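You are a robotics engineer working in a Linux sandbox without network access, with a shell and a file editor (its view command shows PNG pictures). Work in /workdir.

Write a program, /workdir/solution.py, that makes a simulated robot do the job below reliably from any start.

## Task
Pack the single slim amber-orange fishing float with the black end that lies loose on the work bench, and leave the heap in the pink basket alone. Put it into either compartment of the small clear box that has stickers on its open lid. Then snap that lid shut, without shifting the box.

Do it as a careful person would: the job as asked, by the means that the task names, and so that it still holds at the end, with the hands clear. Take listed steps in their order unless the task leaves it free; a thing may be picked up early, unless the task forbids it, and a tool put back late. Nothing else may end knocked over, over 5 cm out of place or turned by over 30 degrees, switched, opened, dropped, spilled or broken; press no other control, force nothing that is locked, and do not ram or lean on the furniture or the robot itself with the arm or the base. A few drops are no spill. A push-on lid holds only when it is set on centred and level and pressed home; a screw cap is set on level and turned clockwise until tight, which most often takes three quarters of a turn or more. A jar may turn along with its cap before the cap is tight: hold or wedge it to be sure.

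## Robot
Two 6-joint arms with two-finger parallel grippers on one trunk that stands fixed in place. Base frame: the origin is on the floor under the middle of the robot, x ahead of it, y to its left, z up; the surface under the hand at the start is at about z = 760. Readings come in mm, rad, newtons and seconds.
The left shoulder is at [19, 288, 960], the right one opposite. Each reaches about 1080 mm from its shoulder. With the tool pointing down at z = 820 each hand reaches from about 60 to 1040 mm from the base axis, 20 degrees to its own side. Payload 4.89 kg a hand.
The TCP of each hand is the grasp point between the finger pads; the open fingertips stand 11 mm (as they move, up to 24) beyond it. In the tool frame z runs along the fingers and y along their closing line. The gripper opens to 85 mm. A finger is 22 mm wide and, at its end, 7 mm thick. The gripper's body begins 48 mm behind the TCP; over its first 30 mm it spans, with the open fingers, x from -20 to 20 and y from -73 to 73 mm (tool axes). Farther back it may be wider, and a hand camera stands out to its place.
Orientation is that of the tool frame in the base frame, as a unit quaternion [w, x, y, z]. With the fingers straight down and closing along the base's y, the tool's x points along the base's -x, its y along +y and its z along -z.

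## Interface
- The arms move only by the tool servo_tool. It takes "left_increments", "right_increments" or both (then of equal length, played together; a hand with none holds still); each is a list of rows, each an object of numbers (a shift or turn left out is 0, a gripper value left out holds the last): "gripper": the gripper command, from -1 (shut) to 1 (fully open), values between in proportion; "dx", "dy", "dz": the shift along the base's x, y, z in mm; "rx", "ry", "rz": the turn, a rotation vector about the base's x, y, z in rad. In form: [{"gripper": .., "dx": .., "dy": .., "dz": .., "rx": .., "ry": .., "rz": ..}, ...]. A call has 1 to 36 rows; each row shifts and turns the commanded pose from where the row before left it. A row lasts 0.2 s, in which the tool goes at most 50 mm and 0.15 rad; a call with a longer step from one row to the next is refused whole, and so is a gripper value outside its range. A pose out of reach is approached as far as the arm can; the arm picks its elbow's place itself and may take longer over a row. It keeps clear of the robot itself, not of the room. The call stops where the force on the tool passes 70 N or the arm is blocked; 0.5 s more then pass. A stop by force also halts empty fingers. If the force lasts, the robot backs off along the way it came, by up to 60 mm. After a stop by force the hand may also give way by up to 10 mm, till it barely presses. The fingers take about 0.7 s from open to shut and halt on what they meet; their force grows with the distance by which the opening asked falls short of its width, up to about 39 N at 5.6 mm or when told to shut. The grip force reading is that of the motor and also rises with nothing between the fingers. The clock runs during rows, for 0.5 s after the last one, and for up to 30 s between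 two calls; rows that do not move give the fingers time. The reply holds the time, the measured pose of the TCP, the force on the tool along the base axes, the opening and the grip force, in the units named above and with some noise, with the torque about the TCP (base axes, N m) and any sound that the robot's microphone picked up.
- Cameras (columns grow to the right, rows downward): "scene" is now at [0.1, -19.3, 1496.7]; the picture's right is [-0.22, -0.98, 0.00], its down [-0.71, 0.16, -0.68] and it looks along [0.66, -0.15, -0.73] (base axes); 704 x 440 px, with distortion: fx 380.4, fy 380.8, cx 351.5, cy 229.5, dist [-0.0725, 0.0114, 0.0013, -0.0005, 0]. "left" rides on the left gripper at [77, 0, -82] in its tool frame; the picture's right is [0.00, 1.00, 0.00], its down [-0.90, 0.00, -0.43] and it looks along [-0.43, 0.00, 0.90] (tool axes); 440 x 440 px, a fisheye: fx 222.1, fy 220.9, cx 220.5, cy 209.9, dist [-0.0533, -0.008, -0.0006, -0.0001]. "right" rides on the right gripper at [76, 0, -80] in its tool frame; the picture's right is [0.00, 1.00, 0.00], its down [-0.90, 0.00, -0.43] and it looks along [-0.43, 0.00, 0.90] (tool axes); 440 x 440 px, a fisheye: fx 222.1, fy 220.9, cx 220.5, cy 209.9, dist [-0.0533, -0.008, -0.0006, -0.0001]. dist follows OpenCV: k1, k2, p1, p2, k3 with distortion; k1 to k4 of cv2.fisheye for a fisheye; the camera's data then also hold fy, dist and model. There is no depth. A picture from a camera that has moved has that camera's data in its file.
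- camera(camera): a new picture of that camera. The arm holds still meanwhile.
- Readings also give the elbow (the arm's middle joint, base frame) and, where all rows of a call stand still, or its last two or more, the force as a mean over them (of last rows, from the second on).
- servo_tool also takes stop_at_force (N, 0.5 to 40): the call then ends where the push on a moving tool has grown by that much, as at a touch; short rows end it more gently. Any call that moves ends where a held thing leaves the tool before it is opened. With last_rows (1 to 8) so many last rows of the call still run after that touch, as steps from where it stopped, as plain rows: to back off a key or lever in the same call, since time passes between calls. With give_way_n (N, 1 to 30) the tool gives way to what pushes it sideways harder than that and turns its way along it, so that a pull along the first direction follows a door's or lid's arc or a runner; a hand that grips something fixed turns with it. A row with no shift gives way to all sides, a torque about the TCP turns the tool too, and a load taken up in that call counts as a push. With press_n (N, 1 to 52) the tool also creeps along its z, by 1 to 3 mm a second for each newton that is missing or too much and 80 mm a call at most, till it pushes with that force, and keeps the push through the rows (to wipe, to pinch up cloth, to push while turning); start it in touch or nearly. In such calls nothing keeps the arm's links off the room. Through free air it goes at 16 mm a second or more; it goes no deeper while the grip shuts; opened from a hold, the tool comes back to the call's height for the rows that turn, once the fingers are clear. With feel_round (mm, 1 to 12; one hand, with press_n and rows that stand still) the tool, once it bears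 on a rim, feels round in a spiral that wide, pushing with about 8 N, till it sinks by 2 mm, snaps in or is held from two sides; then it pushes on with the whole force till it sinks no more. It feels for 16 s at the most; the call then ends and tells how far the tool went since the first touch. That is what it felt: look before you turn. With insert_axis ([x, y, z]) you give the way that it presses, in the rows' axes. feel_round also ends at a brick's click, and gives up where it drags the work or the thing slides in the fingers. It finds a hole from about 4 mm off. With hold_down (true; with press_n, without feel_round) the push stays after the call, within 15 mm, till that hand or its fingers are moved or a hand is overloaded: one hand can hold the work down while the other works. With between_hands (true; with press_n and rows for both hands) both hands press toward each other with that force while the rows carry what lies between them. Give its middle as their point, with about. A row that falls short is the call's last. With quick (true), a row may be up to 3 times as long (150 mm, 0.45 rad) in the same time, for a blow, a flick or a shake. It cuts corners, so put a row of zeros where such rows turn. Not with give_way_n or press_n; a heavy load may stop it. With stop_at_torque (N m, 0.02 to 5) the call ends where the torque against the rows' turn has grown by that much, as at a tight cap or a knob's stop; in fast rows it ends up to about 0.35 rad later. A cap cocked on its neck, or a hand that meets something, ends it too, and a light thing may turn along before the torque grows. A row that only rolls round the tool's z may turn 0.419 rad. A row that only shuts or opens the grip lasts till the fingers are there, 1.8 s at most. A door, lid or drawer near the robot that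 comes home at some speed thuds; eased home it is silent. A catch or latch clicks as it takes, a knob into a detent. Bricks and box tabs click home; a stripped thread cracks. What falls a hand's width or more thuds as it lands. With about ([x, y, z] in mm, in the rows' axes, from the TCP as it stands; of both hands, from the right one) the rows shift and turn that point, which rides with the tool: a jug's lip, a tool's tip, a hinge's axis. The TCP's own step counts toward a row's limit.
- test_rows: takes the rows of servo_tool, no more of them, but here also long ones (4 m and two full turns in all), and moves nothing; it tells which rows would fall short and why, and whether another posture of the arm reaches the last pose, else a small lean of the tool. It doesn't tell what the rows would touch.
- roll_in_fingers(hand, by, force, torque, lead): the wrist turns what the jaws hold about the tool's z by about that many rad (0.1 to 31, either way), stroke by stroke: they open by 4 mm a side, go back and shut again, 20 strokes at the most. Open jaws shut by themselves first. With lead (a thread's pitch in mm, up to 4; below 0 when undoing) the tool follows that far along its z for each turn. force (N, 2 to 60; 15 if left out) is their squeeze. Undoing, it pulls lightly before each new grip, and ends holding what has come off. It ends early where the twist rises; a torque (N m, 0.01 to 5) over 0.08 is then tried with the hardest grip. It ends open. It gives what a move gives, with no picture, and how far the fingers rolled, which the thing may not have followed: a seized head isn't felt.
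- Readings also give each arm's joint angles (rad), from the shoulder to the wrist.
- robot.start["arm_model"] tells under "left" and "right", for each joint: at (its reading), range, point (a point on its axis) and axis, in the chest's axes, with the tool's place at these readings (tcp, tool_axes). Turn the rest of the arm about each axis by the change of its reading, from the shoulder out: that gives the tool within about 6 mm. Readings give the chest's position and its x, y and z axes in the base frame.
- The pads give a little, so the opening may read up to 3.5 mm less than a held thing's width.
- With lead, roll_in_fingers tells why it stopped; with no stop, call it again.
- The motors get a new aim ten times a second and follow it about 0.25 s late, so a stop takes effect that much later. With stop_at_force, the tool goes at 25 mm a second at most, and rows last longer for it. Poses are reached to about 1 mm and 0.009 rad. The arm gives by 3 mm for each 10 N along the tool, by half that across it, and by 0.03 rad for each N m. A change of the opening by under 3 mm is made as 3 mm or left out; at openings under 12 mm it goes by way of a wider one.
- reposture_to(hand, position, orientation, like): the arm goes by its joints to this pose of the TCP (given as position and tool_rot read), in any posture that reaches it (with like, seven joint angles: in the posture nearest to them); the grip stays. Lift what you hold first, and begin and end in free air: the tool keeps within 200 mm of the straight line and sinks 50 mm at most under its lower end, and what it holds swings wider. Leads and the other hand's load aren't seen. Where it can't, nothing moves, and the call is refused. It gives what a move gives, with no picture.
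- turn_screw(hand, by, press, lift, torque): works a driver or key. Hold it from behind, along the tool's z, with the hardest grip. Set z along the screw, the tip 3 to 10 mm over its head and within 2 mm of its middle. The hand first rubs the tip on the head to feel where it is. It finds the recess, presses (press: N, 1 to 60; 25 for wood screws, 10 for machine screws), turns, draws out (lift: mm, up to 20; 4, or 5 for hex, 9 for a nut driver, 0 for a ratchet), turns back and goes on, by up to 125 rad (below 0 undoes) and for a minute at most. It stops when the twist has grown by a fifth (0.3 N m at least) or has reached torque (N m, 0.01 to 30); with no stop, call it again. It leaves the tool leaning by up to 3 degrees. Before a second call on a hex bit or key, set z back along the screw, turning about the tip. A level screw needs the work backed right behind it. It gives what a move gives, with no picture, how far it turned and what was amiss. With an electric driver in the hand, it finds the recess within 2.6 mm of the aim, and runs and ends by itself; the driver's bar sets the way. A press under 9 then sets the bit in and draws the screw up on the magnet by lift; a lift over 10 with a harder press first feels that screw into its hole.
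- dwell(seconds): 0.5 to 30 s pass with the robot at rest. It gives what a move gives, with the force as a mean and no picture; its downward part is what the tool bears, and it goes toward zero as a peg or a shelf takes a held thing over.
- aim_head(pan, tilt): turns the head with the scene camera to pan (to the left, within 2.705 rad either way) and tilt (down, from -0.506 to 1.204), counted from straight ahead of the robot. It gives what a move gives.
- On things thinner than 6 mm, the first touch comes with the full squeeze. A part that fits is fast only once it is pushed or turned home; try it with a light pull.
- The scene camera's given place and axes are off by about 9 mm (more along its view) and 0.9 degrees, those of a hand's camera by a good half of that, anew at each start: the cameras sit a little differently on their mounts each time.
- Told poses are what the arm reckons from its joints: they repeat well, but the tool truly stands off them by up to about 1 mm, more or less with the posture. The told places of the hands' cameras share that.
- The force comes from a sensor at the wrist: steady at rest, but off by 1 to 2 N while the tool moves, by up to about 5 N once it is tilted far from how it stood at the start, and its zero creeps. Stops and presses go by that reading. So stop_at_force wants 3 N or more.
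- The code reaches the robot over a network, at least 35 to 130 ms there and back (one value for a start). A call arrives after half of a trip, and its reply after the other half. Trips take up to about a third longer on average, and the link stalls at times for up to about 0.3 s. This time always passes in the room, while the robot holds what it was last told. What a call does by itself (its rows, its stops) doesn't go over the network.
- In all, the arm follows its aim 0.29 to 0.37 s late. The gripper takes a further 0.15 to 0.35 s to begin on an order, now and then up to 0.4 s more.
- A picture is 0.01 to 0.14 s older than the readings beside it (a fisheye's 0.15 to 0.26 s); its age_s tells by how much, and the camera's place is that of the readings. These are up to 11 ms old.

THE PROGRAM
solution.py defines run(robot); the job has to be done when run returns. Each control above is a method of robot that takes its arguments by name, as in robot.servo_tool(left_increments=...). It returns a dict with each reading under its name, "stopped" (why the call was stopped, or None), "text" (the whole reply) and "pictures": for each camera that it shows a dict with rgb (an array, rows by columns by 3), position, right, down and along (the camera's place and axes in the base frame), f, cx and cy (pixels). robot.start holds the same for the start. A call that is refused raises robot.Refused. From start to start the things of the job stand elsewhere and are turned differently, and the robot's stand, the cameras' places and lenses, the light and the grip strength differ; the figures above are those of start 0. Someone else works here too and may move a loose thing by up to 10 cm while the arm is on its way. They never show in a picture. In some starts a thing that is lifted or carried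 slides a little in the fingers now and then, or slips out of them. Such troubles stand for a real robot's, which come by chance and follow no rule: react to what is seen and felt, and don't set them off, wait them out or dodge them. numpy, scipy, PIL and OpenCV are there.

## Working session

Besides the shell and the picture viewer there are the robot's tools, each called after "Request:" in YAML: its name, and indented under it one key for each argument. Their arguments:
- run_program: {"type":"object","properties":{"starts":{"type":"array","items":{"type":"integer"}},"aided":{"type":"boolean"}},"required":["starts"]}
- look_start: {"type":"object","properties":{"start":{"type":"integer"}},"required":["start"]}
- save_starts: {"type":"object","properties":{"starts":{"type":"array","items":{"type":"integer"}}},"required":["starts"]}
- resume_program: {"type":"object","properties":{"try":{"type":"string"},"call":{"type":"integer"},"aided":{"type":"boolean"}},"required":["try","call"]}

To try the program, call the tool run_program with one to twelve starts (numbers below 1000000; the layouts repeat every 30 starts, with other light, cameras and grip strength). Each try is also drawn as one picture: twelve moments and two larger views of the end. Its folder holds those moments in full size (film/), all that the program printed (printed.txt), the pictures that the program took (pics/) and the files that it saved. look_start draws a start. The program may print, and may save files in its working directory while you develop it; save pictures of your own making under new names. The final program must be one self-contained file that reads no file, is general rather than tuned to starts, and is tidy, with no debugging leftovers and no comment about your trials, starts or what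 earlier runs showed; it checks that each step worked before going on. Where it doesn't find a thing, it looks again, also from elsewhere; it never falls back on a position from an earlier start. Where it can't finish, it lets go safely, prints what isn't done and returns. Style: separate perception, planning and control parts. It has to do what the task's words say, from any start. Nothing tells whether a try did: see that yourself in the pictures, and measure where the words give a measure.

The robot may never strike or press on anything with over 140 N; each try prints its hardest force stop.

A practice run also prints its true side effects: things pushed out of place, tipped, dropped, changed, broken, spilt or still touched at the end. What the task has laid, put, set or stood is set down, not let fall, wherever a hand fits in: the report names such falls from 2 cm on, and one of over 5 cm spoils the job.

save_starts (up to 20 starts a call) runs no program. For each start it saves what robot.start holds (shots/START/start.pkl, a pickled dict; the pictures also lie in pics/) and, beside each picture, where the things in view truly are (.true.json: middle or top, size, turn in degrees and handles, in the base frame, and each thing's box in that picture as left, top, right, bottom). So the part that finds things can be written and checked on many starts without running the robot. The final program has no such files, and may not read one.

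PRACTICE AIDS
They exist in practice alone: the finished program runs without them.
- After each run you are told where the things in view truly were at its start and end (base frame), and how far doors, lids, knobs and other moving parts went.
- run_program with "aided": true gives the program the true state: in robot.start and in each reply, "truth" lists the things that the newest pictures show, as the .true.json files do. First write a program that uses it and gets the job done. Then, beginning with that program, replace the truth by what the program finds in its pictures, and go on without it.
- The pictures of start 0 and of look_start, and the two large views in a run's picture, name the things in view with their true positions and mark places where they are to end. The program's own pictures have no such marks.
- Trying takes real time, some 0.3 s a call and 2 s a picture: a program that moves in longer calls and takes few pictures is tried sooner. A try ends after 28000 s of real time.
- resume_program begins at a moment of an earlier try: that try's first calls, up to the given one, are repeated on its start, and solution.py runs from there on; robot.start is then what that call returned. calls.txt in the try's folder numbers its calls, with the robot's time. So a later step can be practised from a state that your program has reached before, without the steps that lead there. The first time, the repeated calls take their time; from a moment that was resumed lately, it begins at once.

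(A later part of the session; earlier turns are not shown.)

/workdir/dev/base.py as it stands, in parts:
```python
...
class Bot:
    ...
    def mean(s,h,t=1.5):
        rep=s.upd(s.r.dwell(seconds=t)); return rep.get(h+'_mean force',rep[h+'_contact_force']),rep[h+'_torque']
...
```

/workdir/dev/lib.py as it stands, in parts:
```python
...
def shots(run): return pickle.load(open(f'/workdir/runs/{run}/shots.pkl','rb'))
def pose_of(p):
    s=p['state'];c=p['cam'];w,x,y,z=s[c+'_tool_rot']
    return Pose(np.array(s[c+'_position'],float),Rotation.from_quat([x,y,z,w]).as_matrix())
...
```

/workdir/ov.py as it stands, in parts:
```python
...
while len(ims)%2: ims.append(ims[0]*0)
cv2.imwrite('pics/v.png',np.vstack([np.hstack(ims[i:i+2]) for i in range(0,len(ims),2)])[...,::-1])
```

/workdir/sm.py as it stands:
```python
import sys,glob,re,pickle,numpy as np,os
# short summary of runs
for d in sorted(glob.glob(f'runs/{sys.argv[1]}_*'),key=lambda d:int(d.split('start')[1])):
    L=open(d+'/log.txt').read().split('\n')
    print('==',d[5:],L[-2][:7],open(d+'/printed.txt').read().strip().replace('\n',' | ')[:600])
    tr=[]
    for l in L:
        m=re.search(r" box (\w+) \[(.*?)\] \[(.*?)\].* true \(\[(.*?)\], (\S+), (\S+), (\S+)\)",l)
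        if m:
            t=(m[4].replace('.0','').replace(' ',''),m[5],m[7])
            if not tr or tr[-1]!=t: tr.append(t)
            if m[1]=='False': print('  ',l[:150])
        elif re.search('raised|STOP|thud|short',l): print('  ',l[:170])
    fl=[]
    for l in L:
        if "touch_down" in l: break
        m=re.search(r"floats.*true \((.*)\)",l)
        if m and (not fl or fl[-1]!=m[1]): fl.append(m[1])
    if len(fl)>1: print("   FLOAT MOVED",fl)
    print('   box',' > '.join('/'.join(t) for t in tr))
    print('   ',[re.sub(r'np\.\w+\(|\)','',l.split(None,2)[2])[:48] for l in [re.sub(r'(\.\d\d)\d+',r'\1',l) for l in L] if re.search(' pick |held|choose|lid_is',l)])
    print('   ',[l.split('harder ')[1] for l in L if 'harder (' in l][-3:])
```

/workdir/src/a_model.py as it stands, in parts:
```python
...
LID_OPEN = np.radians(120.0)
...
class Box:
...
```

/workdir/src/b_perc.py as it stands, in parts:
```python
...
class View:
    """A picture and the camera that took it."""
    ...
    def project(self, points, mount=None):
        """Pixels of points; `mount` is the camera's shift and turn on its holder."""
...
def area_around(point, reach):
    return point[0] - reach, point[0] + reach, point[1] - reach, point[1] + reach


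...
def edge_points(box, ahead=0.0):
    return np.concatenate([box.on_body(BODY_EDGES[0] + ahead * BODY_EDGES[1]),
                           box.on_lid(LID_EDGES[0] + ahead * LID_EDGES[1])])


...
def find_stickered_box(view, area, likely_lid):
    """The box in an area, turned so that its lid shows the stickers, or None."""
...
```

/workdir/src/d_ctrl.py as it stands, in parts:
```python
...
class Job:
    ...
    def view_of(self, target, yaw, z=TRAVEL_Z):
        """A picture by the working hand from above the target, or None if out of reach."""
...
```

Request:
run_program:
  starts: [41,42,43,44,45,46,48,49,60,64,100,107]

```text
start 41: the program ran to its end; ended at 260 s after 120 calls; force stops 0; side effects: none; picture: runs/016_start41/film.png
truly, at the start (base frame, mm): amber float middle [624.0, 158.0, 765.0], turned 46.0 degrees; labelled sorting box middle [640.0, -151.0, 775.0], turned 90.0 degrees; labelled sorting box lid middle [566.0, -151.0, 827.0], turned to 120.1 degrees (shut 0.0, open 182.0); mobile phone middle [786.0, -456.0, 764.0], turned -84.0 degrees; white bottle cap middle [840.0, -350.0, 766.0], turned -90.0 degrees; swivel box lid middle [916.0, -498.0, 800.0], turned to -0.0 degrees (shut 0.0, open 182.0); swivel bag middle [915.0, -454.0, 774.0], turned 5.0 degrees; pliers handle middle [932.0, -357.0, 765.0], turned to 0.0 degrees (shut 0.0, open 28.0); flat-nosed pliers middle [932.0, -371.0, 764.0], turned -90.0 degrees; swivel box middle [916.0, -498.0, 777.0], turned -87.0 degrees; steel rod middle [938.0, -331.0, 762.0], turned -87.0 degrees; swivel bag middle [923.0, -542.0, 775.0], turned -2.0 degrees; wooden float middle [956.0, 65.0, 819.0], turned -28.0 degrees; wooden float middle [952.0, 13.0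, 822.0], turned 54.0 degrees; red jar lid middle [800.0, -670.0, 767.0], turned -90.0 degrees; small lime float middle [974.0, 72.0, 819.0], turned 79.0 degrees
truly, at the end (base frame, mm): amber float middle [646.0, -180.0, 768.0], turned 180.0 degrees; labelled sorting box middle [639.0, -150.0, 775.0], turned 89.0 degrees; labelled sorting box lid middle [639.0, -150.0, 796.0], turned to -0.0 degrees (shut 0.0, open 182.0); wooden float middle [896.0, -74.0, 821.0], turned -79.0 degrees; wooden float middle [901.0, -52.0, 820.0], turned -63.0 degrees; lime barrel float middle [899.0, -28.0, 822.0], turned -47.0 degrees; orange float middle [899.0, -52.0, 807.0], turned -85.0 degrees; red and navy float middle [900.0, -15.0, 814.0], turned -117.0 degrees; wooden float middle [890.0, 16.0, 819.0], turned 90.0 degrees; orange float middle [903.0, -20.0, 799.0], turned -47.0 degrees; large lime float middle [916.0, -15.0, 820.0], turned -97.0 degrees; large lime float middle [911.0, 7.0, 810.0], turned 37.0 degrees; orange float middle [891.0, 33.0, 812.0], turned 112.0 degrees; orange float middle [909.0, 21.0, 814.0], turned 42.0 degrees; red and navy float middle [958.0, -90.0, 810.0], turned -58.0 degrees; lime barrel float middle [959.0, -59.0, 817.0], turned 79.0 degrees
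truly, parts that move: labelled sorting box lid turns from 0 (shut) to 182 (open) degrees: 120.1 at the start, -0 to 120.6 on the way, -0 at the end; swivel box lid turns from 0 (shut) to 182 (open) degrees: -0 at the start, -0 to -0 on the way, -0 at the end; pliers handle turns from 0 (shut) to 28 (open) degrees: 0 at the start, 0 to 0 on the way, 0 at the end
Trying again: the box is not where it was.
Trying again: the box is not where it was.
Trying again: the box is not where it was.
Done: the float is in the box and the lid is snapped shut.

start 42: the program ran to its end; ended at 138 s after 68 calls; force stops 0; side effects: none; picture: runs/016_start42/film.png
truly, at the start (base frame, mm): amber float middle [546.0, -156.0, 765.0], turned -124.0 degrees; labelled sorting box middle [564.0, -42.0, 775.0], turned -22.0 degrees; labelled sorting box lid middle [591.0, 27.0, 827.0], turned to 120.1 degrees (shut 0.0, open 182.0); white bottle cap middle [790.0, -400.0, 766.0], turned -90.0 degrees; mobile phone middle [736.0, -506.0, 764.0], turned -84.0 degrees; pliers handle middle [882.0, -407.0, 765.0], turned to 0.0 degrees (shut 0.0, open 28.0); swivel box lid middle [866.0, -548.0, 800.0], turned to -0.0 degrees (shut 0.0, open 182.0); flat-nosed pliers middle [882.0, -421.0, 764.0], turned -90.0 degrees; swivel bag middle [865.0, -504.0, 774.0], turned 5.0 degrees; steel rod middle [888.0, -381.0, 762.0], turned -87.0 degrees; swivel box middle [866.0, -548.0, 777.0], turned -87.0 degrees; swivel bag middle [873.0, -592.0, 775.0], turned -2.0 degrees; frosted sorting box middle [982.0, -249.0, 805.0], turned -89.0 degrees; red jar lid middle [750.0, -720.0, 767.0], turned -90.0 degrees; wooden float middle [936.0, -133.0, 818.0], turned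 53.0 degrees; swivel bag middle [1025.0, -395.0, 771.0], turned 3.0 degrees
truly, at the end (base frame, mm): amber float middle [533.0, -40.0, 768.0], turned 68.0 degrees; labelled sorting box middle [563.0, -42.0, 775.0], turned -22.0 degrees; labelled sorting box lid middle [563.0, -42.0, 796.0], turned to -0.0 degrees (shut 0.0, open 182.0); wooden float middle [840.0, -34.0, 819.0], turned 90.0 degrees; lime barrel float middle [849.0, -78.0, 822.0], turned -47.0 degrees; wooden float middle [846.0, -124.0, 821.0], turned -79.0 degrees; wooden float middle [851.0, -102.0, 820.0], turned -63.0 degrees; orange float middle [841.0, -17.0, 812.0], turned 112.0 degrees; small lime float middle [843.0, 12.0, 817.0], turned 72.0 degrees; red and navy float middle [850.0, -65.0, 814.0], turned -117.0 degrees; orange float middle [849.0, -102.0, 807.0], turned -85.0 degrees; orange float middle [859.0, -29.0, 814.0], turned 42.0 degrees; orange float middle [853.0, -70.0, 799.0], turned -47.0 degrees; large lime float middle [861.0, -43.0, 810.0], turned 37.0 degrees; lime barrel float middle [851.0, -129.0, 808.0], turned -81.0 degrees; pink float middle [843.0, -8.0, 799.0], turned -93.0 degrees
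truly, parts that move: labelled sorting box lid turns from 0 (shut) to 182 (open) degrees: 120.1 at the start, -0 to 120.2 on the way, -0 at the end; pliers handle turns from 0 (shut) to 28 (open) degrees: 0 at the start, 0 to 0 on the way, 0 at the end; swivel box lid turns from 0 (shut) to 182 (open) degrees: -0 at the start, -0 to -0 on the way, -0 at the end
Done: the float is in the box and the lid is snapped shut.

start 43: the program ran to its end; ended at 144 s after 70 calls; force stops 0; side effects: none; picture: runs/016_start43/film.png
truly, at the start (base frame, mm): amber float middle [524.0, 171.0, 765.0], turned -25.0 degrees; labelled sorting box middle [519.0, 48.0, 775.0], turned 79.0 degrees; labelled sorting box lid middle [446.0, 62.0, 827.0], turned to 120.1 degrees (shut 0.0, open 182.0); knotted bead bag middle [973.0, 398.0, 856.0], turned -93.0 degrees; small lime float middle [928.0, -83.0, 829.0], turned 64.0 degrees; white bottle cap middle [790.0, -400.0, 766.0], turned -90.0 degrees
truly, at the end (base frame, mm): amber float middle [520.0, 17.0, 768.0], turned 169.0 degrees; labelled sorting box middle [518.0, 48.0, 775.0], turned 79.0 degrees; labelled sorting box lid middle [518.0, 48.0, 796.0], turned to -0.0 degrees (shut 0.0, open 182.0); small lime float middle [928.0, -83.0, 829.0], turned 64.0 degrees; pink basket middle [939.0, -61.0, 842.0], turned -86.0 degrees
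truly, parts that move: labelled sorting box lid turns from 0 (shut) to 182 (open) degrees: 120.1 at the start, -0 to 120.4 on the way, -0 at the end
Done: the float is in the box and the lid is snapped shut.

start 44: the program ran to its end; ended at 139 s after 70 calls; force stops 0; side effects: none; picture: runs/016_start44/film.png
truly, at the start (base frame, mm): amber float middle [630.0, 184.0, 765.0], turned 94.0 degrees; labelled sorting box middle [528.0, 16.0, 775.0], turned -169.0 degrees; labelled sorting box lid middle [542.0, -56.0, 827.0], turned to 120.1 degrees (shut 0.0, open 182.0); white bottle cap middle [790.0, -400.0, 766.0], turned -90.0 degrees; wooden float middle [883.0, -161.0, 810.0], turned 172.0 degrees; knotted bead bag middle [973.0, 398.0, 856.0], turned -93.0 degrees; mobile phone middle [736.0, -506.0, 764.0], turned -84.0 degrees; orange float middle [892.0, -117.0, 814.0], turned -77.0 degrees; red and navy float middle [908.0, -140.0, 810.0], turned -58.0 degrees; maroon bead bag middle [968.0, 462.0, 853.0], turned -93.0 degrees; orange float middle [885.0, -83.0, 822.0], turned 4.0 degrees; small lime float middle [917.0, -128.0, 814.0], turned 98.0 degrees; lime barrel float middle [909.0, -108.0, 817.0], turned 79.0 degrees; steel rod middle [888.0, -381.0, 762.0], turned -87.0 degrees; pliers handle middle [882.0, -407.0, 765.0], turned to 0.0 degrees (shut 0.0, open 28.0); wooden float middle [936.0, -133.0, 818.0], turned 53.0 degrees
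truly, at the end (base frame, mm): amber float middle [556.0, 30.0, 768.0], turned -79.0 degrees; labelled sorting box middle [529.0, 17.0, 775.0], turned -169.0 degrees; labelled sorting box lid middle [529.0, 17.0, 796.0], turned to -0.0 degrees (shut 0.0, open 182.0); wooden float middle [928.0, -52.0, 823.0], turned -85.0 degrees
truly, parts that move: labelled sorting box lid turns from 0 (shut) to 182 (open) degrees: 120.1 at the start, -0 to 120.5 on the way, -0 at the end; pliers handle turns from 0 (shut) to 28 (open) degrees: 0 at the start, 0 to 0 on the way, 0 at the end
Done: the float is in the box and the lid is snapped shut.

start 45: the program ran to its end; ended at 143 s after 69 calls; force stops 0; side effects: none; picture: runs/016_start45/film.png
truly, at the start (base frame, mm): amber float middle [664.0, 131.0, 765.0], turned 0.0 degrees; labelled sorting box middle [678.0, -154.0, 775.0], turned 143.0 degrees; labelled sorting box lid middle [634.0, -213.0, 827.0], turned to 120.1 degrees (shut 0.0, open 182.0); white bottle cap middle [790.0, -400.0, 766.0], turned -90.0 degrees; mobile phone middle [736.0, -506.0, 764.0], turned -84.0 degrees; pliers handle middle [882.0, -407.0, 765.0], turned to 0.0 degrees (shut 0.0, open 28.0); flat-nosed pliers middle [882.0, -421.0, 764.0], turned -90.0 degrees; steel rod middle [888.0, -381.0, 762.0], turned -87.0 degrees; swivel box lid middle [866.0, -548.0, 800.0], turned to -0.0 degrees (shut 0.0, open 182.0); swivel bag middle [865.0, -504.0, 774.0], turned 5.0 degrees; large lime float middle [876.0, 2.0, 827.0], turned 6.0 degrees; orange float middle [899.0, 33.0, 817.0], turned -2.0 degrees; swivel box middle [866.0, -548.0, 777.0], turned -87.0 degrees; wooden float middle [906.0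, 15.0, 819.0], turned -28.0 degrees; small lime float middle [924.0, 22.0, 819.0], turned 79.0 degrees; orange float middle [901.0, -20.0, 822.0], turned 32.0 degrees
truly, at the end (base frame, mm): amber float middle [708.0, -169.0, 768.0], turned -126.0 degrees; labelled sorting box middle [678.0, -155.0, 775.0], turned 144.0 degrees; labelled sorting box lid middle [678.0, -155.0, 796.0], turned to -0.0 degrees (shut 0.0, open 182.0); wooden float middle [846.0, -124.0, 821.0], turned -79.0 degrees; wooden float middle [851.0, -102.0, 820.0], turned -63.0 degrees; lime barrel float middle [849.0, -78.0, 822.0], turned -47.0 degrees; small lime float middle [859.0, -151.0, 818.0], turned 130.0 degrees; small lime float middle [860.0, -88.0, 814.0], turned -19.0 degrees; orange float middle [857.0, -116.0, 812.0], turned -141.0 degrees; wooden float middle [840.0, -34.0, 819.0], turned 90.0 degrees; red and navy float middle [850.0, -65.0, 814.0], turned -117.0 degrees; orange float middle [868.0, -132.0, 815.0], turned -41.0 degrees; orange float middle [859.0, -139.0, 801.0], turned -103.0 degrees; large lime float middle [866.0, -65.0, 820.0], turned -97.0 degrees; orange float middle [885.0, -83.0, 822.0], turned 4.0 degrees; large lime float middle [861.0, -43.0, 810.0], turned 37.0 degrees
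truly, parts that move: labelled sorting box lid turns from 0 (shut) to 182 (open) degrees: 120.1 at the start, -0 to 120.2 on the way, -0 at the end; pliers handle turns from 0 (shut) to 28 (open) degrees: 0 at the start, 0 to 0 on the way, 0 at the end; swivel box lid turns from 0 (shut) to 182 (open) degrees: -0 at the start, -0 to -0 on the way, -0 at the end
Done: the float is in the box and the lid is snapped shut.

start 46: the program ran to its end; ended at 132 s after 67 calls; force stops 0; side effects: none; picture: runs/016_start46/film.png
truly, at the start (base frame, mm): amber float middle [608.0, -22.0, 765.0], turned -97.0 degrees; labelled sorting box middle [484.0, 98.0, 775.0], turned -85.0 degrees; labelled sorting box lid middle [558.0, 105.0, 827.0], turned to 120.1 degrees (shut 0.0, open 182.0); knotted bead bag middle [923.0, 399.0, 856.0], turned -93.0 degrees; maroon bead bag middle [918.0, 462.0, 853.0], turned -93.0 degrees; lime barrel float middle [859.0, -108.0, 817.0], turned 79.0 degrees; pink float middle [853.0, -62.0, 815.0], turned 39.0 degrees; wooden float middle [852.0, -37.0, 822.0], turned 54.0 degrees; wooden float middle [868.0, -73.0, 822.0], turned 36.0 degrees; small lime float middle [878.0, -82.0, 829.0], turned 64.0 degrees; small paper bag middle [941.0, 465.0, 852.0]; wooden float middle [886.0, -133.0, 818.0], turned 53.0 degrees; white bottle cap middle [740.0, -400.0, 766.0], turned -90.0 degrees; orange float middle [886.0, -118.0, 813.0], turned 27.0 degrees; pink basket middle [889.0, -61.0, 842.0], turned -86.0 degrees; wooden float middle [878.0, -52.0, 823.0], turned -85.0 degrees
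truly, at the end (base frame, mm): amber float middle [474.0, 129.0, 768.0], turned -175.0 degrees; labelled sorting box middle [485.0, 97.0, 775.0], turned -85.0 degrees; labelled sorting box lid middle [485.0, 97.0, 796.0], turned to -0.0 degrees (shut 0.0, open 182.0); mobile phone middle [686.0, -506.0, 764.0], turned -84.0 degrees
truly, parts that move: labelled sorting box lid turns from 0 (shut) to 182 (open) degrees: 120.1 at the start, -0 to 120.1 on the way, -0 at the end
Done: the float is in the box and the lid is snapped shut.

start 48: the program ran to its end; ended at 137 s after 66 calls; force stops 0; side effects: none; picture: runs/016_start48/film.png
truly, at the start (base frame, mm): amber float middle [782.0, 77.0, 765.0], turned -165.0 degrees; labelled sorting box middle [511.0, -155.0, 775.0], turned -118.0 degrees; labelled sorting box lid middle [577.0, -189.0, 827.0], turned to 120.1 degrees (shut 0.0, open 182.0); mobile phone middle [736.0, -556.0, 764.0], turned -84.0 degrees; white bottle cap middle [790.0, -450.0, 766.0], turned -90.0 degrees; swivel box lid middle [866.0, -598.0, 800.0], turned to -0.0 degrees (shut 0.0, open 182.0); swivel bag middle [865.0, -554.0, 774.0], turned 5.0 degrees; pliers handle middle [882.0, -457.0, 765.0], turned to 0.0 degrees (shut 0.0, open 28.0); flat-nosed pliers middle [882.0, -471.0, 764.0], turned -90.0 degrees; swivel box middle [866.0, -598.0, 777.0], turned -87.0 degrees; steel rod middle [888.0, -431.0, 762.0], turned -87.0 degrees; swivel bag middle [873.0, -642.0, 775.0], turned -2.0 degrees; red jar lid middle [750.0, -770.0, 767.0], turned -90.0 degrees
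truly, at the end (base frame, mm): amber float middle [521.0, -128.0, 768.0], turned 153.0 degrees; labelled sorting box middle [512.0, -156.0, 775.0], turned -117.0 degrees; labelled sorting box lid middle [512.0, -156.0, 796.0], turned to -0.0 degrees (shut 0.0, open 182.0); wooden float middle [846.0, -174.0, 821.0], turned -79.0 degrees; wooden float middle [840.0, -84.0, 819.0], turned 90.0 degrees; lime barrel float middle [849.0, -128.0, 822.0], turned -47.0 degrees; wooden float middle [851.0, -152.0, 820.0], turned -63.0 degrees; orange float middle [841.0, -67.0, 812.0], turned 112.0 degrees; red and navy float middle [850.0, -115.0, 814.0], turned -117.0 degrees; small lime float middle [843.0, -38.0, 817.0], turned 72.0 degrees; orange float middle [849.0, -152.0, 807.0], turned -85.0 degrees; lime barrel float middle [851.0, -179.0, 808.0], turned -81.0 degrees; orange float middle [853.0, -120.0, 799.0], turned -47.0 degrees; orange float middle [848.0, -54.0, 812.0], turned -86.0 degrees; large lime float middle [861.0, -93.0, 810.0], turned 37.0 degrees; orange float middle [859.0, -79.0, 814.0], turned 42.0 degrees
truly, parts that move: labelled sorting box lid turns from 0 (shut) to 182 (open) degrees: 120.1 at the start, -0 to 120.1 on the way, -0 at the end; swivel box lid turns from 0 (shut) to 182 (open) degrees: -0 at the start, -0 to -0 on the way, -0 at the end; pliers handle turns from 0 (shut) to 28 (open) degrees: 0 at the start, 0 to 0 on the way, 0 at the end
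Done: the float is in the box and the lid is snapped shut.

start 49: the program ran to its end; ended at 133 s after 69 calls; force stops 0; side effects: none; picture: runs/016_start49/film.png
truly, at the start (base frame, mm): amber float middle [481.0, -32.0, 765.0], turned 17.0 degrees; labelled sorting box middle [624.0, -92.0, 775.0], turned -169.0 degrees; labelled sorting box lid middle [638.0, -165.0, 827.0], turned to 120.1 degrees (shut 0.0, open 182.0); white bottle cap middle [740.0, -400.0, 766.0], turned -90.0 degrees; mobile phone middle [686.0, -506.0, 764.0], turned -84.0 degrees; orange float middle [851.0, -20.0, 822.0], turned 32.0 degrees; small lime float middle [874.0, 22.0, 819.0], turned 79.0 degrees; wooden float middle [852.0, -37.0, 822.0], turned 54.0 degrees; pliers handle middle [832.0, -407.0, 765.0], turned to 0.0 degrees (shut 0.0, open 28.0); wooden float middle [867.0, -2.0, 818.0], turned 149.0 degrees; pink float middle [869.0, -22.0, 819.0], turned -50.0 degrees; flat-nosed pliers middle [832.0, -421.0, 764.0], turned -90.0 degrees; steel rod middle [838.0, -381.0, 762.0], turned -87.0 degrees; small lime float middle [892.0, 25.0, 821.0], turned -32.0 degrees; swivel box lid middle [816.0, -548.0, 800.0], turned to -0.0 degrees (shut 0.0, open 182.0); swivel bag middle [815.0, -504.0, 774.0], turned 5.0 degrees
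truly, at the end (base frame, mm): amber float middle [647.0, -84.0, 768.0], turned -81.0 degrees; labelled sorting box middle [619.0, -94.0, 775.0], turned -170.0 degrees; labelled sorting box lid middle [619.0, -94.0, 796.0], turned to -0.0 degrees (shut 0.0, open 182.0); orange float middle [851.0, -20.0, 822.0], turned 32.0 degrees; wooden float middle [852.0, -37.0, 822.0], turned 54.0 degrees; wooden float middle [878.0, -52.0, 823.0], turned -85.0 degrees; wooden float middle [867.0, -2.0, 818.0], turned 149.0 degrees; pink basket middle [889.0, -61.0, 842.0], turned -86.0 degrees; small lime float middle [874.0, 22.0, 819.0], turned 79.0 degrees; small lime float middle [892.0, 25.0, 821.0], turned -32.0 degrees; red and navy float middle [907.0, 3.0, 814.0], turned -169.0 degrees; red and navy float middle [922.0, -26.0, 819.0], turned 30.0 degrees; orange float middle [931.0, -36.0, 823.0], turned 29.0 degrees; pink float middle [926.0, 15.0, 815.0], turned -68.0 degrees; small lime float middle [943.0, -49.0, 821.0], turned -126.0 degrees; wooden float middle [962.0, -41.0, 821.0], turned 65.0 degrees
truly, parts that move: labelled sorting box lid turns from 0 (shut) to 182 (open) degrees: 120.1 at the start, -0 to 120.1 on the way, -0 at the end; pliers handle turns from 0 (shut) to 28 (open) degrees: 0 at the start, 0 to 0 on the way, 0 at the end; swivel box lid turns from 0 (shut) to 182 (open) degrees: -0 at the start, -0 to -0 on the way, -0 at the end
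Done: the float is in the box and the lid is snapped shut.

start 60: the program ran to its end; ended at 133 s after 68 calls; force stops 0; side effects: none; picture: runs/016_start60/film.png
truly, at the start (base frame, mm): amber float middle [510.0, 32.0, 765.0], turned -125.0 degrees; labelled sorting box middle [686.0, -73.0, 775.0], turned -118.0 degrees; labelled sorting box lid middle [752.0, -107.0, 827.0], turned to 120.1 degrees (shut 0.0, open 182.0); white bottle cap middle [790.0, -400.0, 766.0], turned -90.0 degrees; mobile phone middle [736.0, -506.0, 764.0], turned -84.0 degrees; steel rod middle [888.0, -381.0, 762.0], turned -87.0 degrees; pliers handle middle [882.0, -407.0, 765.0], turned to 0.0 degrees (shut 0.0, open 28.0); lime barrel float middle [909.0, -108.0, 817.0], turned 79.0 degrees; flat-nosed pliers middle [882.0, -421.0, 764.0], turned -90.0 degrees; wooden float middle [936.0, -133.0, 818.0], turned 53.0 degrees; orange float middle [936.0, -118.0, 813.0], turned 27.0 degrees; small lime float middle [928.0, -83.0, 829.0], turned 64.0 degrees; pink float middle [903.0, -62.0, 815.0], turned 39.0 degrees; small lime float middle [956.0, -125.0, 822.0], turned 55.0 degrees; wooden float middle [918.0, -73.0, 822.0], turned 36.0 degrees; frosted sorting box middle [982.0, -249.0, 805.0], turned -89.0 degrees
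truly, at the end (base frame, mm): amber float middle [694.0, -41.0, 768.0], turned 153.0 degrees; labelled sorting box middle [685.0, -72.0, 775.0], turned -117.0 degrees; labelled sorting box lid middle [685.0, -72.0, 796.0], turned to -0.0 degrees (shut 0.0, open 182.0); large lime float middle [866.0, -65.0, 820.0], turned -97.0 degrees; red and navy float middle [857.0, -14.0, 818.0], turned -163.0 degrees; large lime float middle [876.0, 2.0, 827.0], turned 6.0 degrees; orange float middle [885.0, -83.0, 822.0], turned 4.0 degrees; pink float middle [870.0, 7.0, 814.0], turned -19.0 degrees; wooden float middle [879.0, -54.0, 815.0], turned 81.0 degrees; orange float middle [879.0, -19.0, 808.0], turned -83.0 degrees; pink float middle [874.0, -97.0, 809.0], turned 170.0 degrees; orange float middle [879.0, 20.0, 815.0], turned 24.0 degrees; orange float middle [872.0, 29.0, 807.0], turned 1.0 degrees; orange float middle [901.0, -20.0, 822.0], turned 32.0 degrees; large lime float middle [896.0, -39.0, 809.0], turned -4.0 degrees; wooden float middle [902.0, -37.0, 822.0], turned 54.0 degrees
truly, parts that move: labelled sorting box lid turns from 0 (shut) to 182 (open) degrees: 120.1 at the start, -0 to 120.3 on the way, -0 at the end; pliers handle turns from 0 (shut) to 28 (open) degrees: 0 at the start, 0 to 0 on the way, 0 at the end
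Done: the float is in the box and the lid is snapped shut.

start 64: the program ran to its end; ended at 139 s after 68 calls; force stops 0; side effects: none; picture: runs/016_start64/film.png
truly, at the start (base frame, mm): amber float middle [503.0, -45.0, 765.0], turned -51.0 degrees; labelled sorting box middle [556.0, 67.0, 775.0], turned 36.0 degrees; labelled sorting box lid middle [513.0, 127.0, 827.0], turned to 120.1 degrees (shut 0.0, open 182.0)
truly, at the end (base frame, mm): amber float middle [534.0, 43.0, 768.0], turned 126.0 degrees; labelled sorting box middle [556.0, 66.0, 775.0], turned 36.0 degrees; labelled sorting box lid middle [555.0, 66.0, 796.0], turned to -0.0 degrees (shut 0.0, open 182.0); small lime float middle [893.0, 12.0, 817.0], turned 72.0 degrees; wooden float middle [890.0, -34.0, 819.0], turned 90.0 degrees; orange float middle [891.0, -17.0, 812.0], turned 112.0 degrees; orange float middle [898.0, -4.0, 812.0], turned -86.0 degrees; pink float middle [893.0, -8.0, 799.0], turned -93.0 degrees; red and navy float middle [907.0, -14.0, 818.0], turned -163.0 degrees; orange float middle [906.0, 6.0, 800.0], turned -76.0 degrees; large lime float middle [926.0, 2.0, 827.0], turned 6.0 degrees; orange float middle [922.0, 29.0, 807.0], turned 1.0 degrees; pink float middle [904.0, -42.0, 798.0], turned 125.0 degrees; orange float middle [929.0, 20.0, 815.0], turned 24.0 degrees; orange float middle [949.0, 33.0, 817.0], turned -2.0 degrees; wooden float middle [956.0, 15.0, 819.0], turned -28.0 degrees
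truly, parts that move: labelled sorting box lid turns from 0 (shut) to 182 (open) degrees: 120.1 at the start, -0 to 120.5 on the way, -0 at the end
Done: the float is in the box and the lid is snapped shut.

start 100: the program ran to its end; ended at 146 s after 72 calls; force stops 0; side effects: none; picture: runs/016_start100/film.png
truly, at the start (base frame, mm): amber float middle [827.0, 184.0, 765.0], turned -147.0 degrees; labelled sorting box middle [591.0, 125.0, 775.0], turned -125.0 degrees; labelled sorting box lid middle [651.0, 83.0, 827.0], turned to 120.1 degrees (shut 0.0, open 182.0)
truly, at the end (base frame, mm): amber float middle [603.0, 153.0, 768.0], turned -37.0 degrees; labelled sorting box middle [590.0, 126.0, 775.0], turned -126.0 degrees; labelled sorting box lid middle [590.0, 126.0, 796.0], turned to -0.0 degrees (shut 0.0, open 182.0); small lime float middle [893.0, 62.0, 817.0], turned 72.0 degrees; orange float middle [891.0, 33.0, 812.0], turned 112.0 degrees; wooden float middle [890.0, 16.0, 819.0], turned 90.0 degrees; pink float middle [893.0, 42.0, 799.0], turned -93.0 degrees; large lime float middle [926.0, 52.0, 827.0], turned 6.0 degrees; lime barrel float middle [899.0, -28.0, 822.0], turned -47.0 degrees; red and navy float middle [900.0, -15.0, 814.0], turned -117.0 degrees; large lime float middle [916.0, -15.0, 820.0], turned -97.0 degrees; wooden float middle [901.0, -52.0, 820.0], turned -63.0 degrees; wooden float middle [896.0, -74.0, 821.0], turned -79.0 degrees; orange float middle [899.0, -52.0, 807.0], turned -85.0 degrees; wooden float middle [956.0, 65.0, 819.0], turned -28.0 degrees; orange float middle [951.0, 30.0, 822.0], turned 32.0 degrees
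truly, parts that move: labelled sorting box lid turns from 0 (shut) to 182 (open) degrees: 120.1 at the start, -0 to 120.1 on the way, -0 at the end
Done: the float is in the box and the lid is snapped shut.

start 107: the program ran to its end; ended at 169 s after 79 calls; force stops 0; side effects: none; picture: runs/016_start107/film.png
truly, at the start (base frame, mm): amber float middle [639.0, 175.0, 765.0], turned 159.0 degrees; labelled sorting box middle [522.0, 87.0, 775.0], turned -14.0 degrees; labelled sorting box lid middle [540.0, 159.0, 827.0], turned to 120.1 degrees (shut 0.0, open 182.0); knotted bead bag middle [973.0, 398.0, 856.0], turned -93.0 degrees; maroon bead bag middle [968.0, 462.0, 853.0], turned -93.0 degrees
truly, at the end (base frame, mm): amber float middle [492.0, 90.0, 768.0], turned -104.0 degrees; labelled sorting box middle [523.0, 88.0, 775.0], turned -14.0 degrees; labelled sorting box lid middle [523.0, 88.0, 796.0], turned to -0.0 degrees (shut 0.0, open 182.0); small lime float middle [843.0, 12.0, 817.0], turned 72.0 degrees; pink float middle [919.0, -22.0, 819.0], turned -50.0 degrees; small lime float middle [924.0, 22.0, 819.0], turned 79.0 degrees; wooden float middle [917.0, -2.0, 818.0], turned 149.0 degrees
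truly, parts that move: labelled sorting box lid turns from 0 (shut) to 182 (open) degrees: 120.1 at the start, -0 to 120.1 on the way, -0 at the end
Done: the float is in the box and the lid is snapped shut.
```

```bash
cd /workdir && python3 sm.py 016 2>&1 | cut -c1-210 | awk '/==/{p=($2~/41|49|107/)} p'; grep -n ' box ' runs/016_start49/log.txt | cut -c1-120 | sed 's/true None//' ; echo; grep ' box \|use\|held' runs/016_start41/log.txt | cut -c1-110
```

```text
== 016_start41  256.9  Trying again: the box is not where it was. | Trying again: the box is not where it was. | Trying again: the box is not where it was. | Done: the float is in the box and the lid is snapped
     81.4 #13 deliver raised Retry('the box is not where it was')
    110.9 #19 deliver raised Retry('the box is not where it was')
    140.0 #25 deliver raised Retry('the box is not where it was')
   box 
    ['pick (0, 30.0, 0.0, 9.2', 'held -0.40', 'held -1.02', 'held 1.21', 'held 3.56', 'held 2.22', 'held 3.41', 'held 1.64', 'held 1.37', 'held 0.36', 'held 1.08', 'choose_pinch Pinch(corner=-1, facing=1, lean=
    ['(799.4, 17.3)', '(799.3, 17.8)', '(796.6, 15.8)']
== 016_start49  130.5  Done: the float is in the box and the lid is snapped shut.
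   box 
    ['pick (0, 30.0, 0.0, 9.1', 'held -1.44', 'held -0.10', 'held -0.18', 'choose_pinch Pinch(corner=-1, facing=1, lean=0, ', 'lid_is_shut (np.True_, (0.94, True, True']
    ['(798.8, 13.2)', '(798.5, 14.8)', '(796.4, 12.7)']
== 016_start107  166.2  Done: the float is in the box and the lid is snapped shut.
   box 
    ['pick (0.5, 30.0, 5.9, 9.4', 'held -6.00', 'held -8.28', 'held -9.12', 'choose_pinch Pinch(corner=1, facing=1, lean=0, u', 'lid_is_shut (np.True_, (1.37, True, True']
    ['(800.0, 9.8)', '(799.6, 11.8)', '(797.2, 9.7)']
3:  12.6 #1 box True [137.0, 137.0, 137.0, 1.4] [619.1, -97.4, 759.8, -169.3, 119.8] st 0.92 
4:  16.9 #2 box True [137.0, 137.0, 137.0, 4.8] [622.9, -92.0, 759.7, -169.5, 119.9] st 0.93 
5:  20.3 #3 box True [137.0, 137.0, 137.0, 0.4] [623.0, -92.0, 759.8, -169.5, 119.9] st 0.94 
17:  46.6 #8 box True [71.0, 71.0, 71.0, 1.2] [623.0, -92.1, 759.8, -169.6, 119.8] st 0.0 
26:  67.8 #11 box True [137.0, 137.0, 137.0, 0.2] [623.0, -92.1, 759.8, -169.6, 119.8] st 0.94 
29:  78.1 #12 box True [131.0, 137.0, 137.0, 2.2] [623.0, -92.5, 759.4, -169.6, 119.6] st 0.0 
30:  80.0 #13 box True [106.0, 137.0, 137.0, 0.2] [623.0, -92.5, 759.4, -169.6, 119.6] st 0.0 
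34:  98.2 #14 box True [129.0, 137.0, 137.0, 1.8] [618.1, -93.3, 759.4, -170.7, 49.4] st 0.0 

   7.7 #0 use right
  13.0 #1 box True [108.0, 137.0, 137.0, 7.5] [644.2, -147.3, 759.5, 90.3, 112.8] st 0.83 true None
  23.0 #2 box True [110.0, 137.0, 137.0, 6.8] [636.0, -146.5, 759.5, 90.1, 112.6] st 0.59 true None
  26.8 #3 box False [111.0, 137.0, 137.0, 59.6] [636.0, -146.5, 759.5, 90.1, 112.6] st 0.49 true None
  26.8 #3 box True [135.0, 137.0, 137.0, 0.6] [643.2, -154.3, 759.7, 89.9, 120.3] st 0.94 true None
  31.1 #4 box False [135.0, 137.0, 137.0, 57.5] [643.2, -154.3, 759.7, 89.9, 120.3] st 0.41 true None
  31.1 #4 box True [136.0, 137.0, 137.0, 0.1] [635.7, -153.7, 759.9, 89.8, 120.2] st 0.84 true None
  34.7 #5 use right
  38.7 #6 box False [134.0, 137.0, 137.0, 54.8] [635.7, -153.7, 759.9, 89.8, 120.2] st 0.63 true None
  38.7 #6 box True [134.0, 137.0, 137.0, 0.1] [636.0, -146.2, 760.0, 89.9, 120.0] st 0.94 true None
  48.5 #7 box False [134.0, 137.0, 137.0, 53.1] [636.0, -146.2, 760.0, 89.9, 120.0] st 0.13 true None
  48.5 #7 box True [132.0, 137.0, 137.0, 0.1] [643.2, -146.5, 759.9, 89.8, 120.2] st 0.92 true None
  52.9 #8 box False [132.0, 137.0, 137.0, 59.5] [643.2, -146.5, 759.9, 89.8, 120.2] st 0.66 true None
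  52.9 #8 box True [135.0, 137.0, 137.0, 0.2] [643.1, -154.2, 760.1, 89.9, 120.2] st 0.93 true None
  57.3 #9 box False [135.0, 137.0, 137.0, 62.8] [643.1, -154.2, 760.1, 89.9, 120.2] st 0.37 true None
  57.3 #9 box True [135.0, 137.0, 137.0, 0.1] [635.4, -153.7, 759.9, 89.8, 120.3] st 0.86 true None
  73.9 #11 held -0.4089574155653451
  78.4 #12 held -1.028125
  78.4 #12 box True [52.0, 86.0, 86.0, 12.0] [635.9, -152.3, 759.9, 89.7, 120.6] st 0.24 true None
  81.4 #13 held 1.2119487908961593
  81.4 #13 box False [34.0, 72.0, 72.0, 29.9] [635.9, -152.3, 759.9, 89.7, 120.6] st 0.0 true None
  81.4 #13 deliver raised Retry('the box is not where it was')
  85.8 #14 box False [134.0, 137.0, 137.0, 52.6] [635.9, -152.3, 759.9, 89.7, 120.6] st 0.27 true None
  85.8 #14 box True [135.0, 137.0, 137.0, 0.2] [642.0, -154.0, 760.0, 90.0, 120.5] st 0.93 true None
  90.2 #15 box False [133.0, 137.0, 137.0, 48.2] [642.0, -154.0, 760.0, 90.0, 120.5] st 0.63 true None
  90.2 #15 box True [134.0, 137.0, 137.0, 0.0] [642.9, -147.5, 759.9, 89.9, 119.6] st 0.92 true None
 100.0 #16 box False [129.0, 137.0, 137.0, 44.8] [642.9, -147.5, 759.9, 89.9, 119.6] st 0.58 true None
 100.0 #16 box True [131.0, 137.0, 137.0, 0.1] [637.0, -146.2, 760.1, 89.9, 119.8] st 0.93 true None
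 104.4 #17 box False [134.0, 137.0, 137.0, 51.8] [637.0, -146.2, 760.1, 89.9, 119.8] st 0.66 true None
 104.4 #17 box True [136.0, 137.0, 137.0, 0.1] [635.2, -152.8, 759.8, 89.8, 120.1] st 0.82 true None
 104.4 #18 held 3.56318347509113
 104.4 #18 box True [135.0, 137.0, 137.0, 0.0] [635.2, -152.8, 759.8, 89.8, 120.1] st 0.84 true None
 110.9 #19 held 2.228891820580475
 110.9 #19 box False [98.0, 109.0, 109.0, 66.9] [635.2, -152.8, 759.8, 89.8, 120.1] st 0.0 true None
 110.9 #19 deliver raised Retry('the box is not where it was')
 114.6 #20 box False [134.0, 137.0, 137.0, 57.2] [635.2, -152.8, 759.8, 89.8, 120.1] st 0.25 true None
 114.6 #20 box True [135.0, 137.0, 137.0, 0.1] [641.8, -154.1, 760.1, 89.9, 120.4] st 0.94 true None
 119.0 #21 box False [135.0, 137.0, 137.0, 55.5] [641.8, -154.1, 760.1, 89.9, 120.4] st 0.6 true None
 119.0 #21 box True [136.0, 137.0, 137.0, 0.0] [642.9, -147.3, 759.9, 90.0, 119.6] st 0.92 true None
 129.0 #22 box False [129.0, 137.0, 137.0, 42.5] [642.9, -147.3, 759.9, 90.0, 119.6] st 0.59 true None
 129.0 #22 box True [127.0, 137.0, 137.0, 0.1] [637.2, -146.1, 760.0, 89.9, 119.9] st 0.94 true None
 133.5 #23 box False [135.0, 137.0, 137.0, 53.9] [637.2, -146.1, 760.0, 89.9, 119.9] st 0.67 true None
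 133.5 #23 box True [135.0, 137.0, 137.0, 0.1] [635.3, -152.9, 760.0, 89.8, 120.1] st 0.84 true None
 133.5 #24 held 3.4179926560587517
 133.5 #24 box True [135.0, 137.0, 137.0, 0.0] [635.3, -152.9, 760.0, 89.8, 120.1] st 0.83 true None
 140.0 #25 held 1.6487383798140771
 140.0 #25 box False [97.0, 109.0, 109.0, 68.8] [635.3, -152.9, 760.0, 89.8, 120.1] st 0.0 true None
 140.0 #25 deliver raised Retry('the box is not where it was')
 143.6 #26 box False [134.0, 137.0, 137.0, 58.0] [635.3, -152.9, 760.0, 89.8, 120.1] st 0.23 true None
 143.6 #26 box True [135.0, 137.0, 137.0, 0.1] [641.9, -154.2, 759.9, 90.0, 120.4] st 0.94 true None
 148.0 #27 box False [135.0, 137.0, 137.0, 52.5] [641.9, -154.2, 759.9, 90.0, 120.4] st 0.6 true None
 148.0 #27 box True [135.0, 137.0, 137.0, 0.1] [643.1, -147.5, 760.0, 90.0, 120.1] st 0.91 true None
 157.7 #28 box True [125.0, 137.0, 137.0, 39.2] [639.8, -148.5, 759.8, 89.9, 120.1] st 0.95 true None
 161.5 #29 box True [135.0, 137.0, 137.0, 22.4] [639.4, -149.8, 759.7, 89.8, 120.3] st 0.9 true None
 161.5 #30 held 1.3788063337393424
 161.5 #30 box True [135.0, 137.0, 137.0, 4.2] [639.3, -150.0, 759.7, 89.8, 120.3] st 0.89 true None
 167.5 #31 held 0.3694379391100703
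 167.5 #31 box True [94.0, 106.0, 106.0, 5.2] [639.6, -150.0, 759.7, 90.1, 120.4] st 0.0 true None
 169.9 #32 held 1.083955223880597
 169.9 #32 box True [74.0, 74.0, 74.0, 2.5] [639.6, -149.9, 759.8, 90.2, 120.4] st 0.0 true None
 187.4 #34 use right
 191.4 #35 box True [134.0, 137.0, 137.0, 0.2] [640.0, -150.8, 759.9, 90.2, 120.3] st 0.94 true None
 202.1 #36 box True [115.0, 137.0, 137.0, 6.2] [640.2, -150.1, 759.7, 90.1, 120.7] st 0.0 true None
 204.1 #37 box True [108.0, 137.0, 137.0, 1.3] [640.0, -150.0, 759.7, 90.0, 120.6] st 0.0 true None
 222.5 #38 box True [110.0, 137.0, 137.0, 2.2] [639.2, -148.7, 760.2, 89.1, 53.0] st 0.0 true None
```

```bash
cd /workdir && cat > t15.py <<'E'
from dev.lib import *
S=shots('016_start41');ims=[]
for i in (1,2,3):
    p=S[i];v=view_of(p);b=Box(*p['est'][1][:5])
    print(p['est'][1][11:17].round(3))
    if i==1:
        v0=View(p,pose_of(p),85.);f=find_stickered_box(v0,area_around([640,-150],130),LID_OPEN);print(f,np.degrees([f.yaw,f.lid]))
    im=cv2.resize(np.asarray(p['rgb']),None,fx=3,fy=3,interpolation=cv2.INTER_CUBIC)
    q=v.project(edge_points(b))*3+1
    for x in q[::2]: cv2.circle(im,tuple(x.round().astype(int).tolist()),1,(0,255,0),-1)
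    c=q.mean(0).astype(int);ims.append(im[max(c[1]-280,0):max(c[1]-280,0)+560,c[0]-260:c[0]+260])
print(S[-1]['est'][1][11:17].round(3))
cv2.imwrite('pics/v.png',np.hstack(ims)[...,::-1])
E
python3 t15.py; cat t11.py
```

```text
[-2.300e-02  2.118e+00 -1.005e+01 -7.000e-03 -1.000e-03 -1.000e-03]
Box(x=np.float64(641.0), y=np.float64(-146.0), z=760.0, yaw=1.5707963705062866, lid=np.float64(1.8849555921538759)) [ 90.0000025 108.       ]
[-6.5250e+00  1.0360e+00 -1.0611e+01 -8.0000e-03 -8.0000e-03 -3.0000e-03]
[-6.4580e+00  1.7620e+00 -1.0924e+01 -6.0000e-03 -8.0000e-03 -3.0000e-03]
[-4.121e+00  5.791e+00 -9.269e+00 -2.000e-03 -4.000e-03 -4.000e-03]
# replay tracker offline on all runs; also test false acceptance with displaced box
from dev.lib import *
import copy,sys
runs=[os.path.basename(os.path.dirname(f)) for f in sorted(glob.glob('runs/0*/shots.pkl')) if int(f[5:8])>=7]
rng=np.random.default_rng(0);fa=[];N=0
for r in runs:
    S=shots(r);T=None;out=[];turned=False
    for i,p in enumerate(S):
        if 'est' not in p: continue
        v=view_of(p);tb,tl=tru(p,'labelled sorting box'),tru(p,'labelled sorting box lid')
        if T is None: T=BoxTracker();T.restart(Box(*p['est'][1][:5]))
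        if p['est'][1][4]<1.5 and not turned: T.touched();T.touched(lid=np.radians(50));turned=True
        for k in range(3):
            U=copy.deepcopy(T)
            if i<4: break
            d=rng.uniform(12,100);U.mean[:2]+=d*heading(rng.uniform(0,7))[:2];U.mean[3]+=rng.normal()*0.1
            N+=1
            if U.update(v,p['cam']): fa.append((r,i,round(d),U.report,round(np.linalg.norm(U.mean[:2]-T.mean[:2]),1)))
        ok=T.update(v,p['cam'])
        if turned or not ok or T.report[0]<0.75*T.report[2]:
            b=T.box;e=(b.origin-[*tb['centre'][:2],760])@b.axes if tb else None
            out.append(f"{i}:{'ok' if ok else 'NO'}{T.report[:3]}{e.round(1).tolist() if tb else ''}")
    print(r[4:],' '.join(out[:4]).replace(', ',','))
print(N,len(fa));[print(f) for f in fa[:20]]
```

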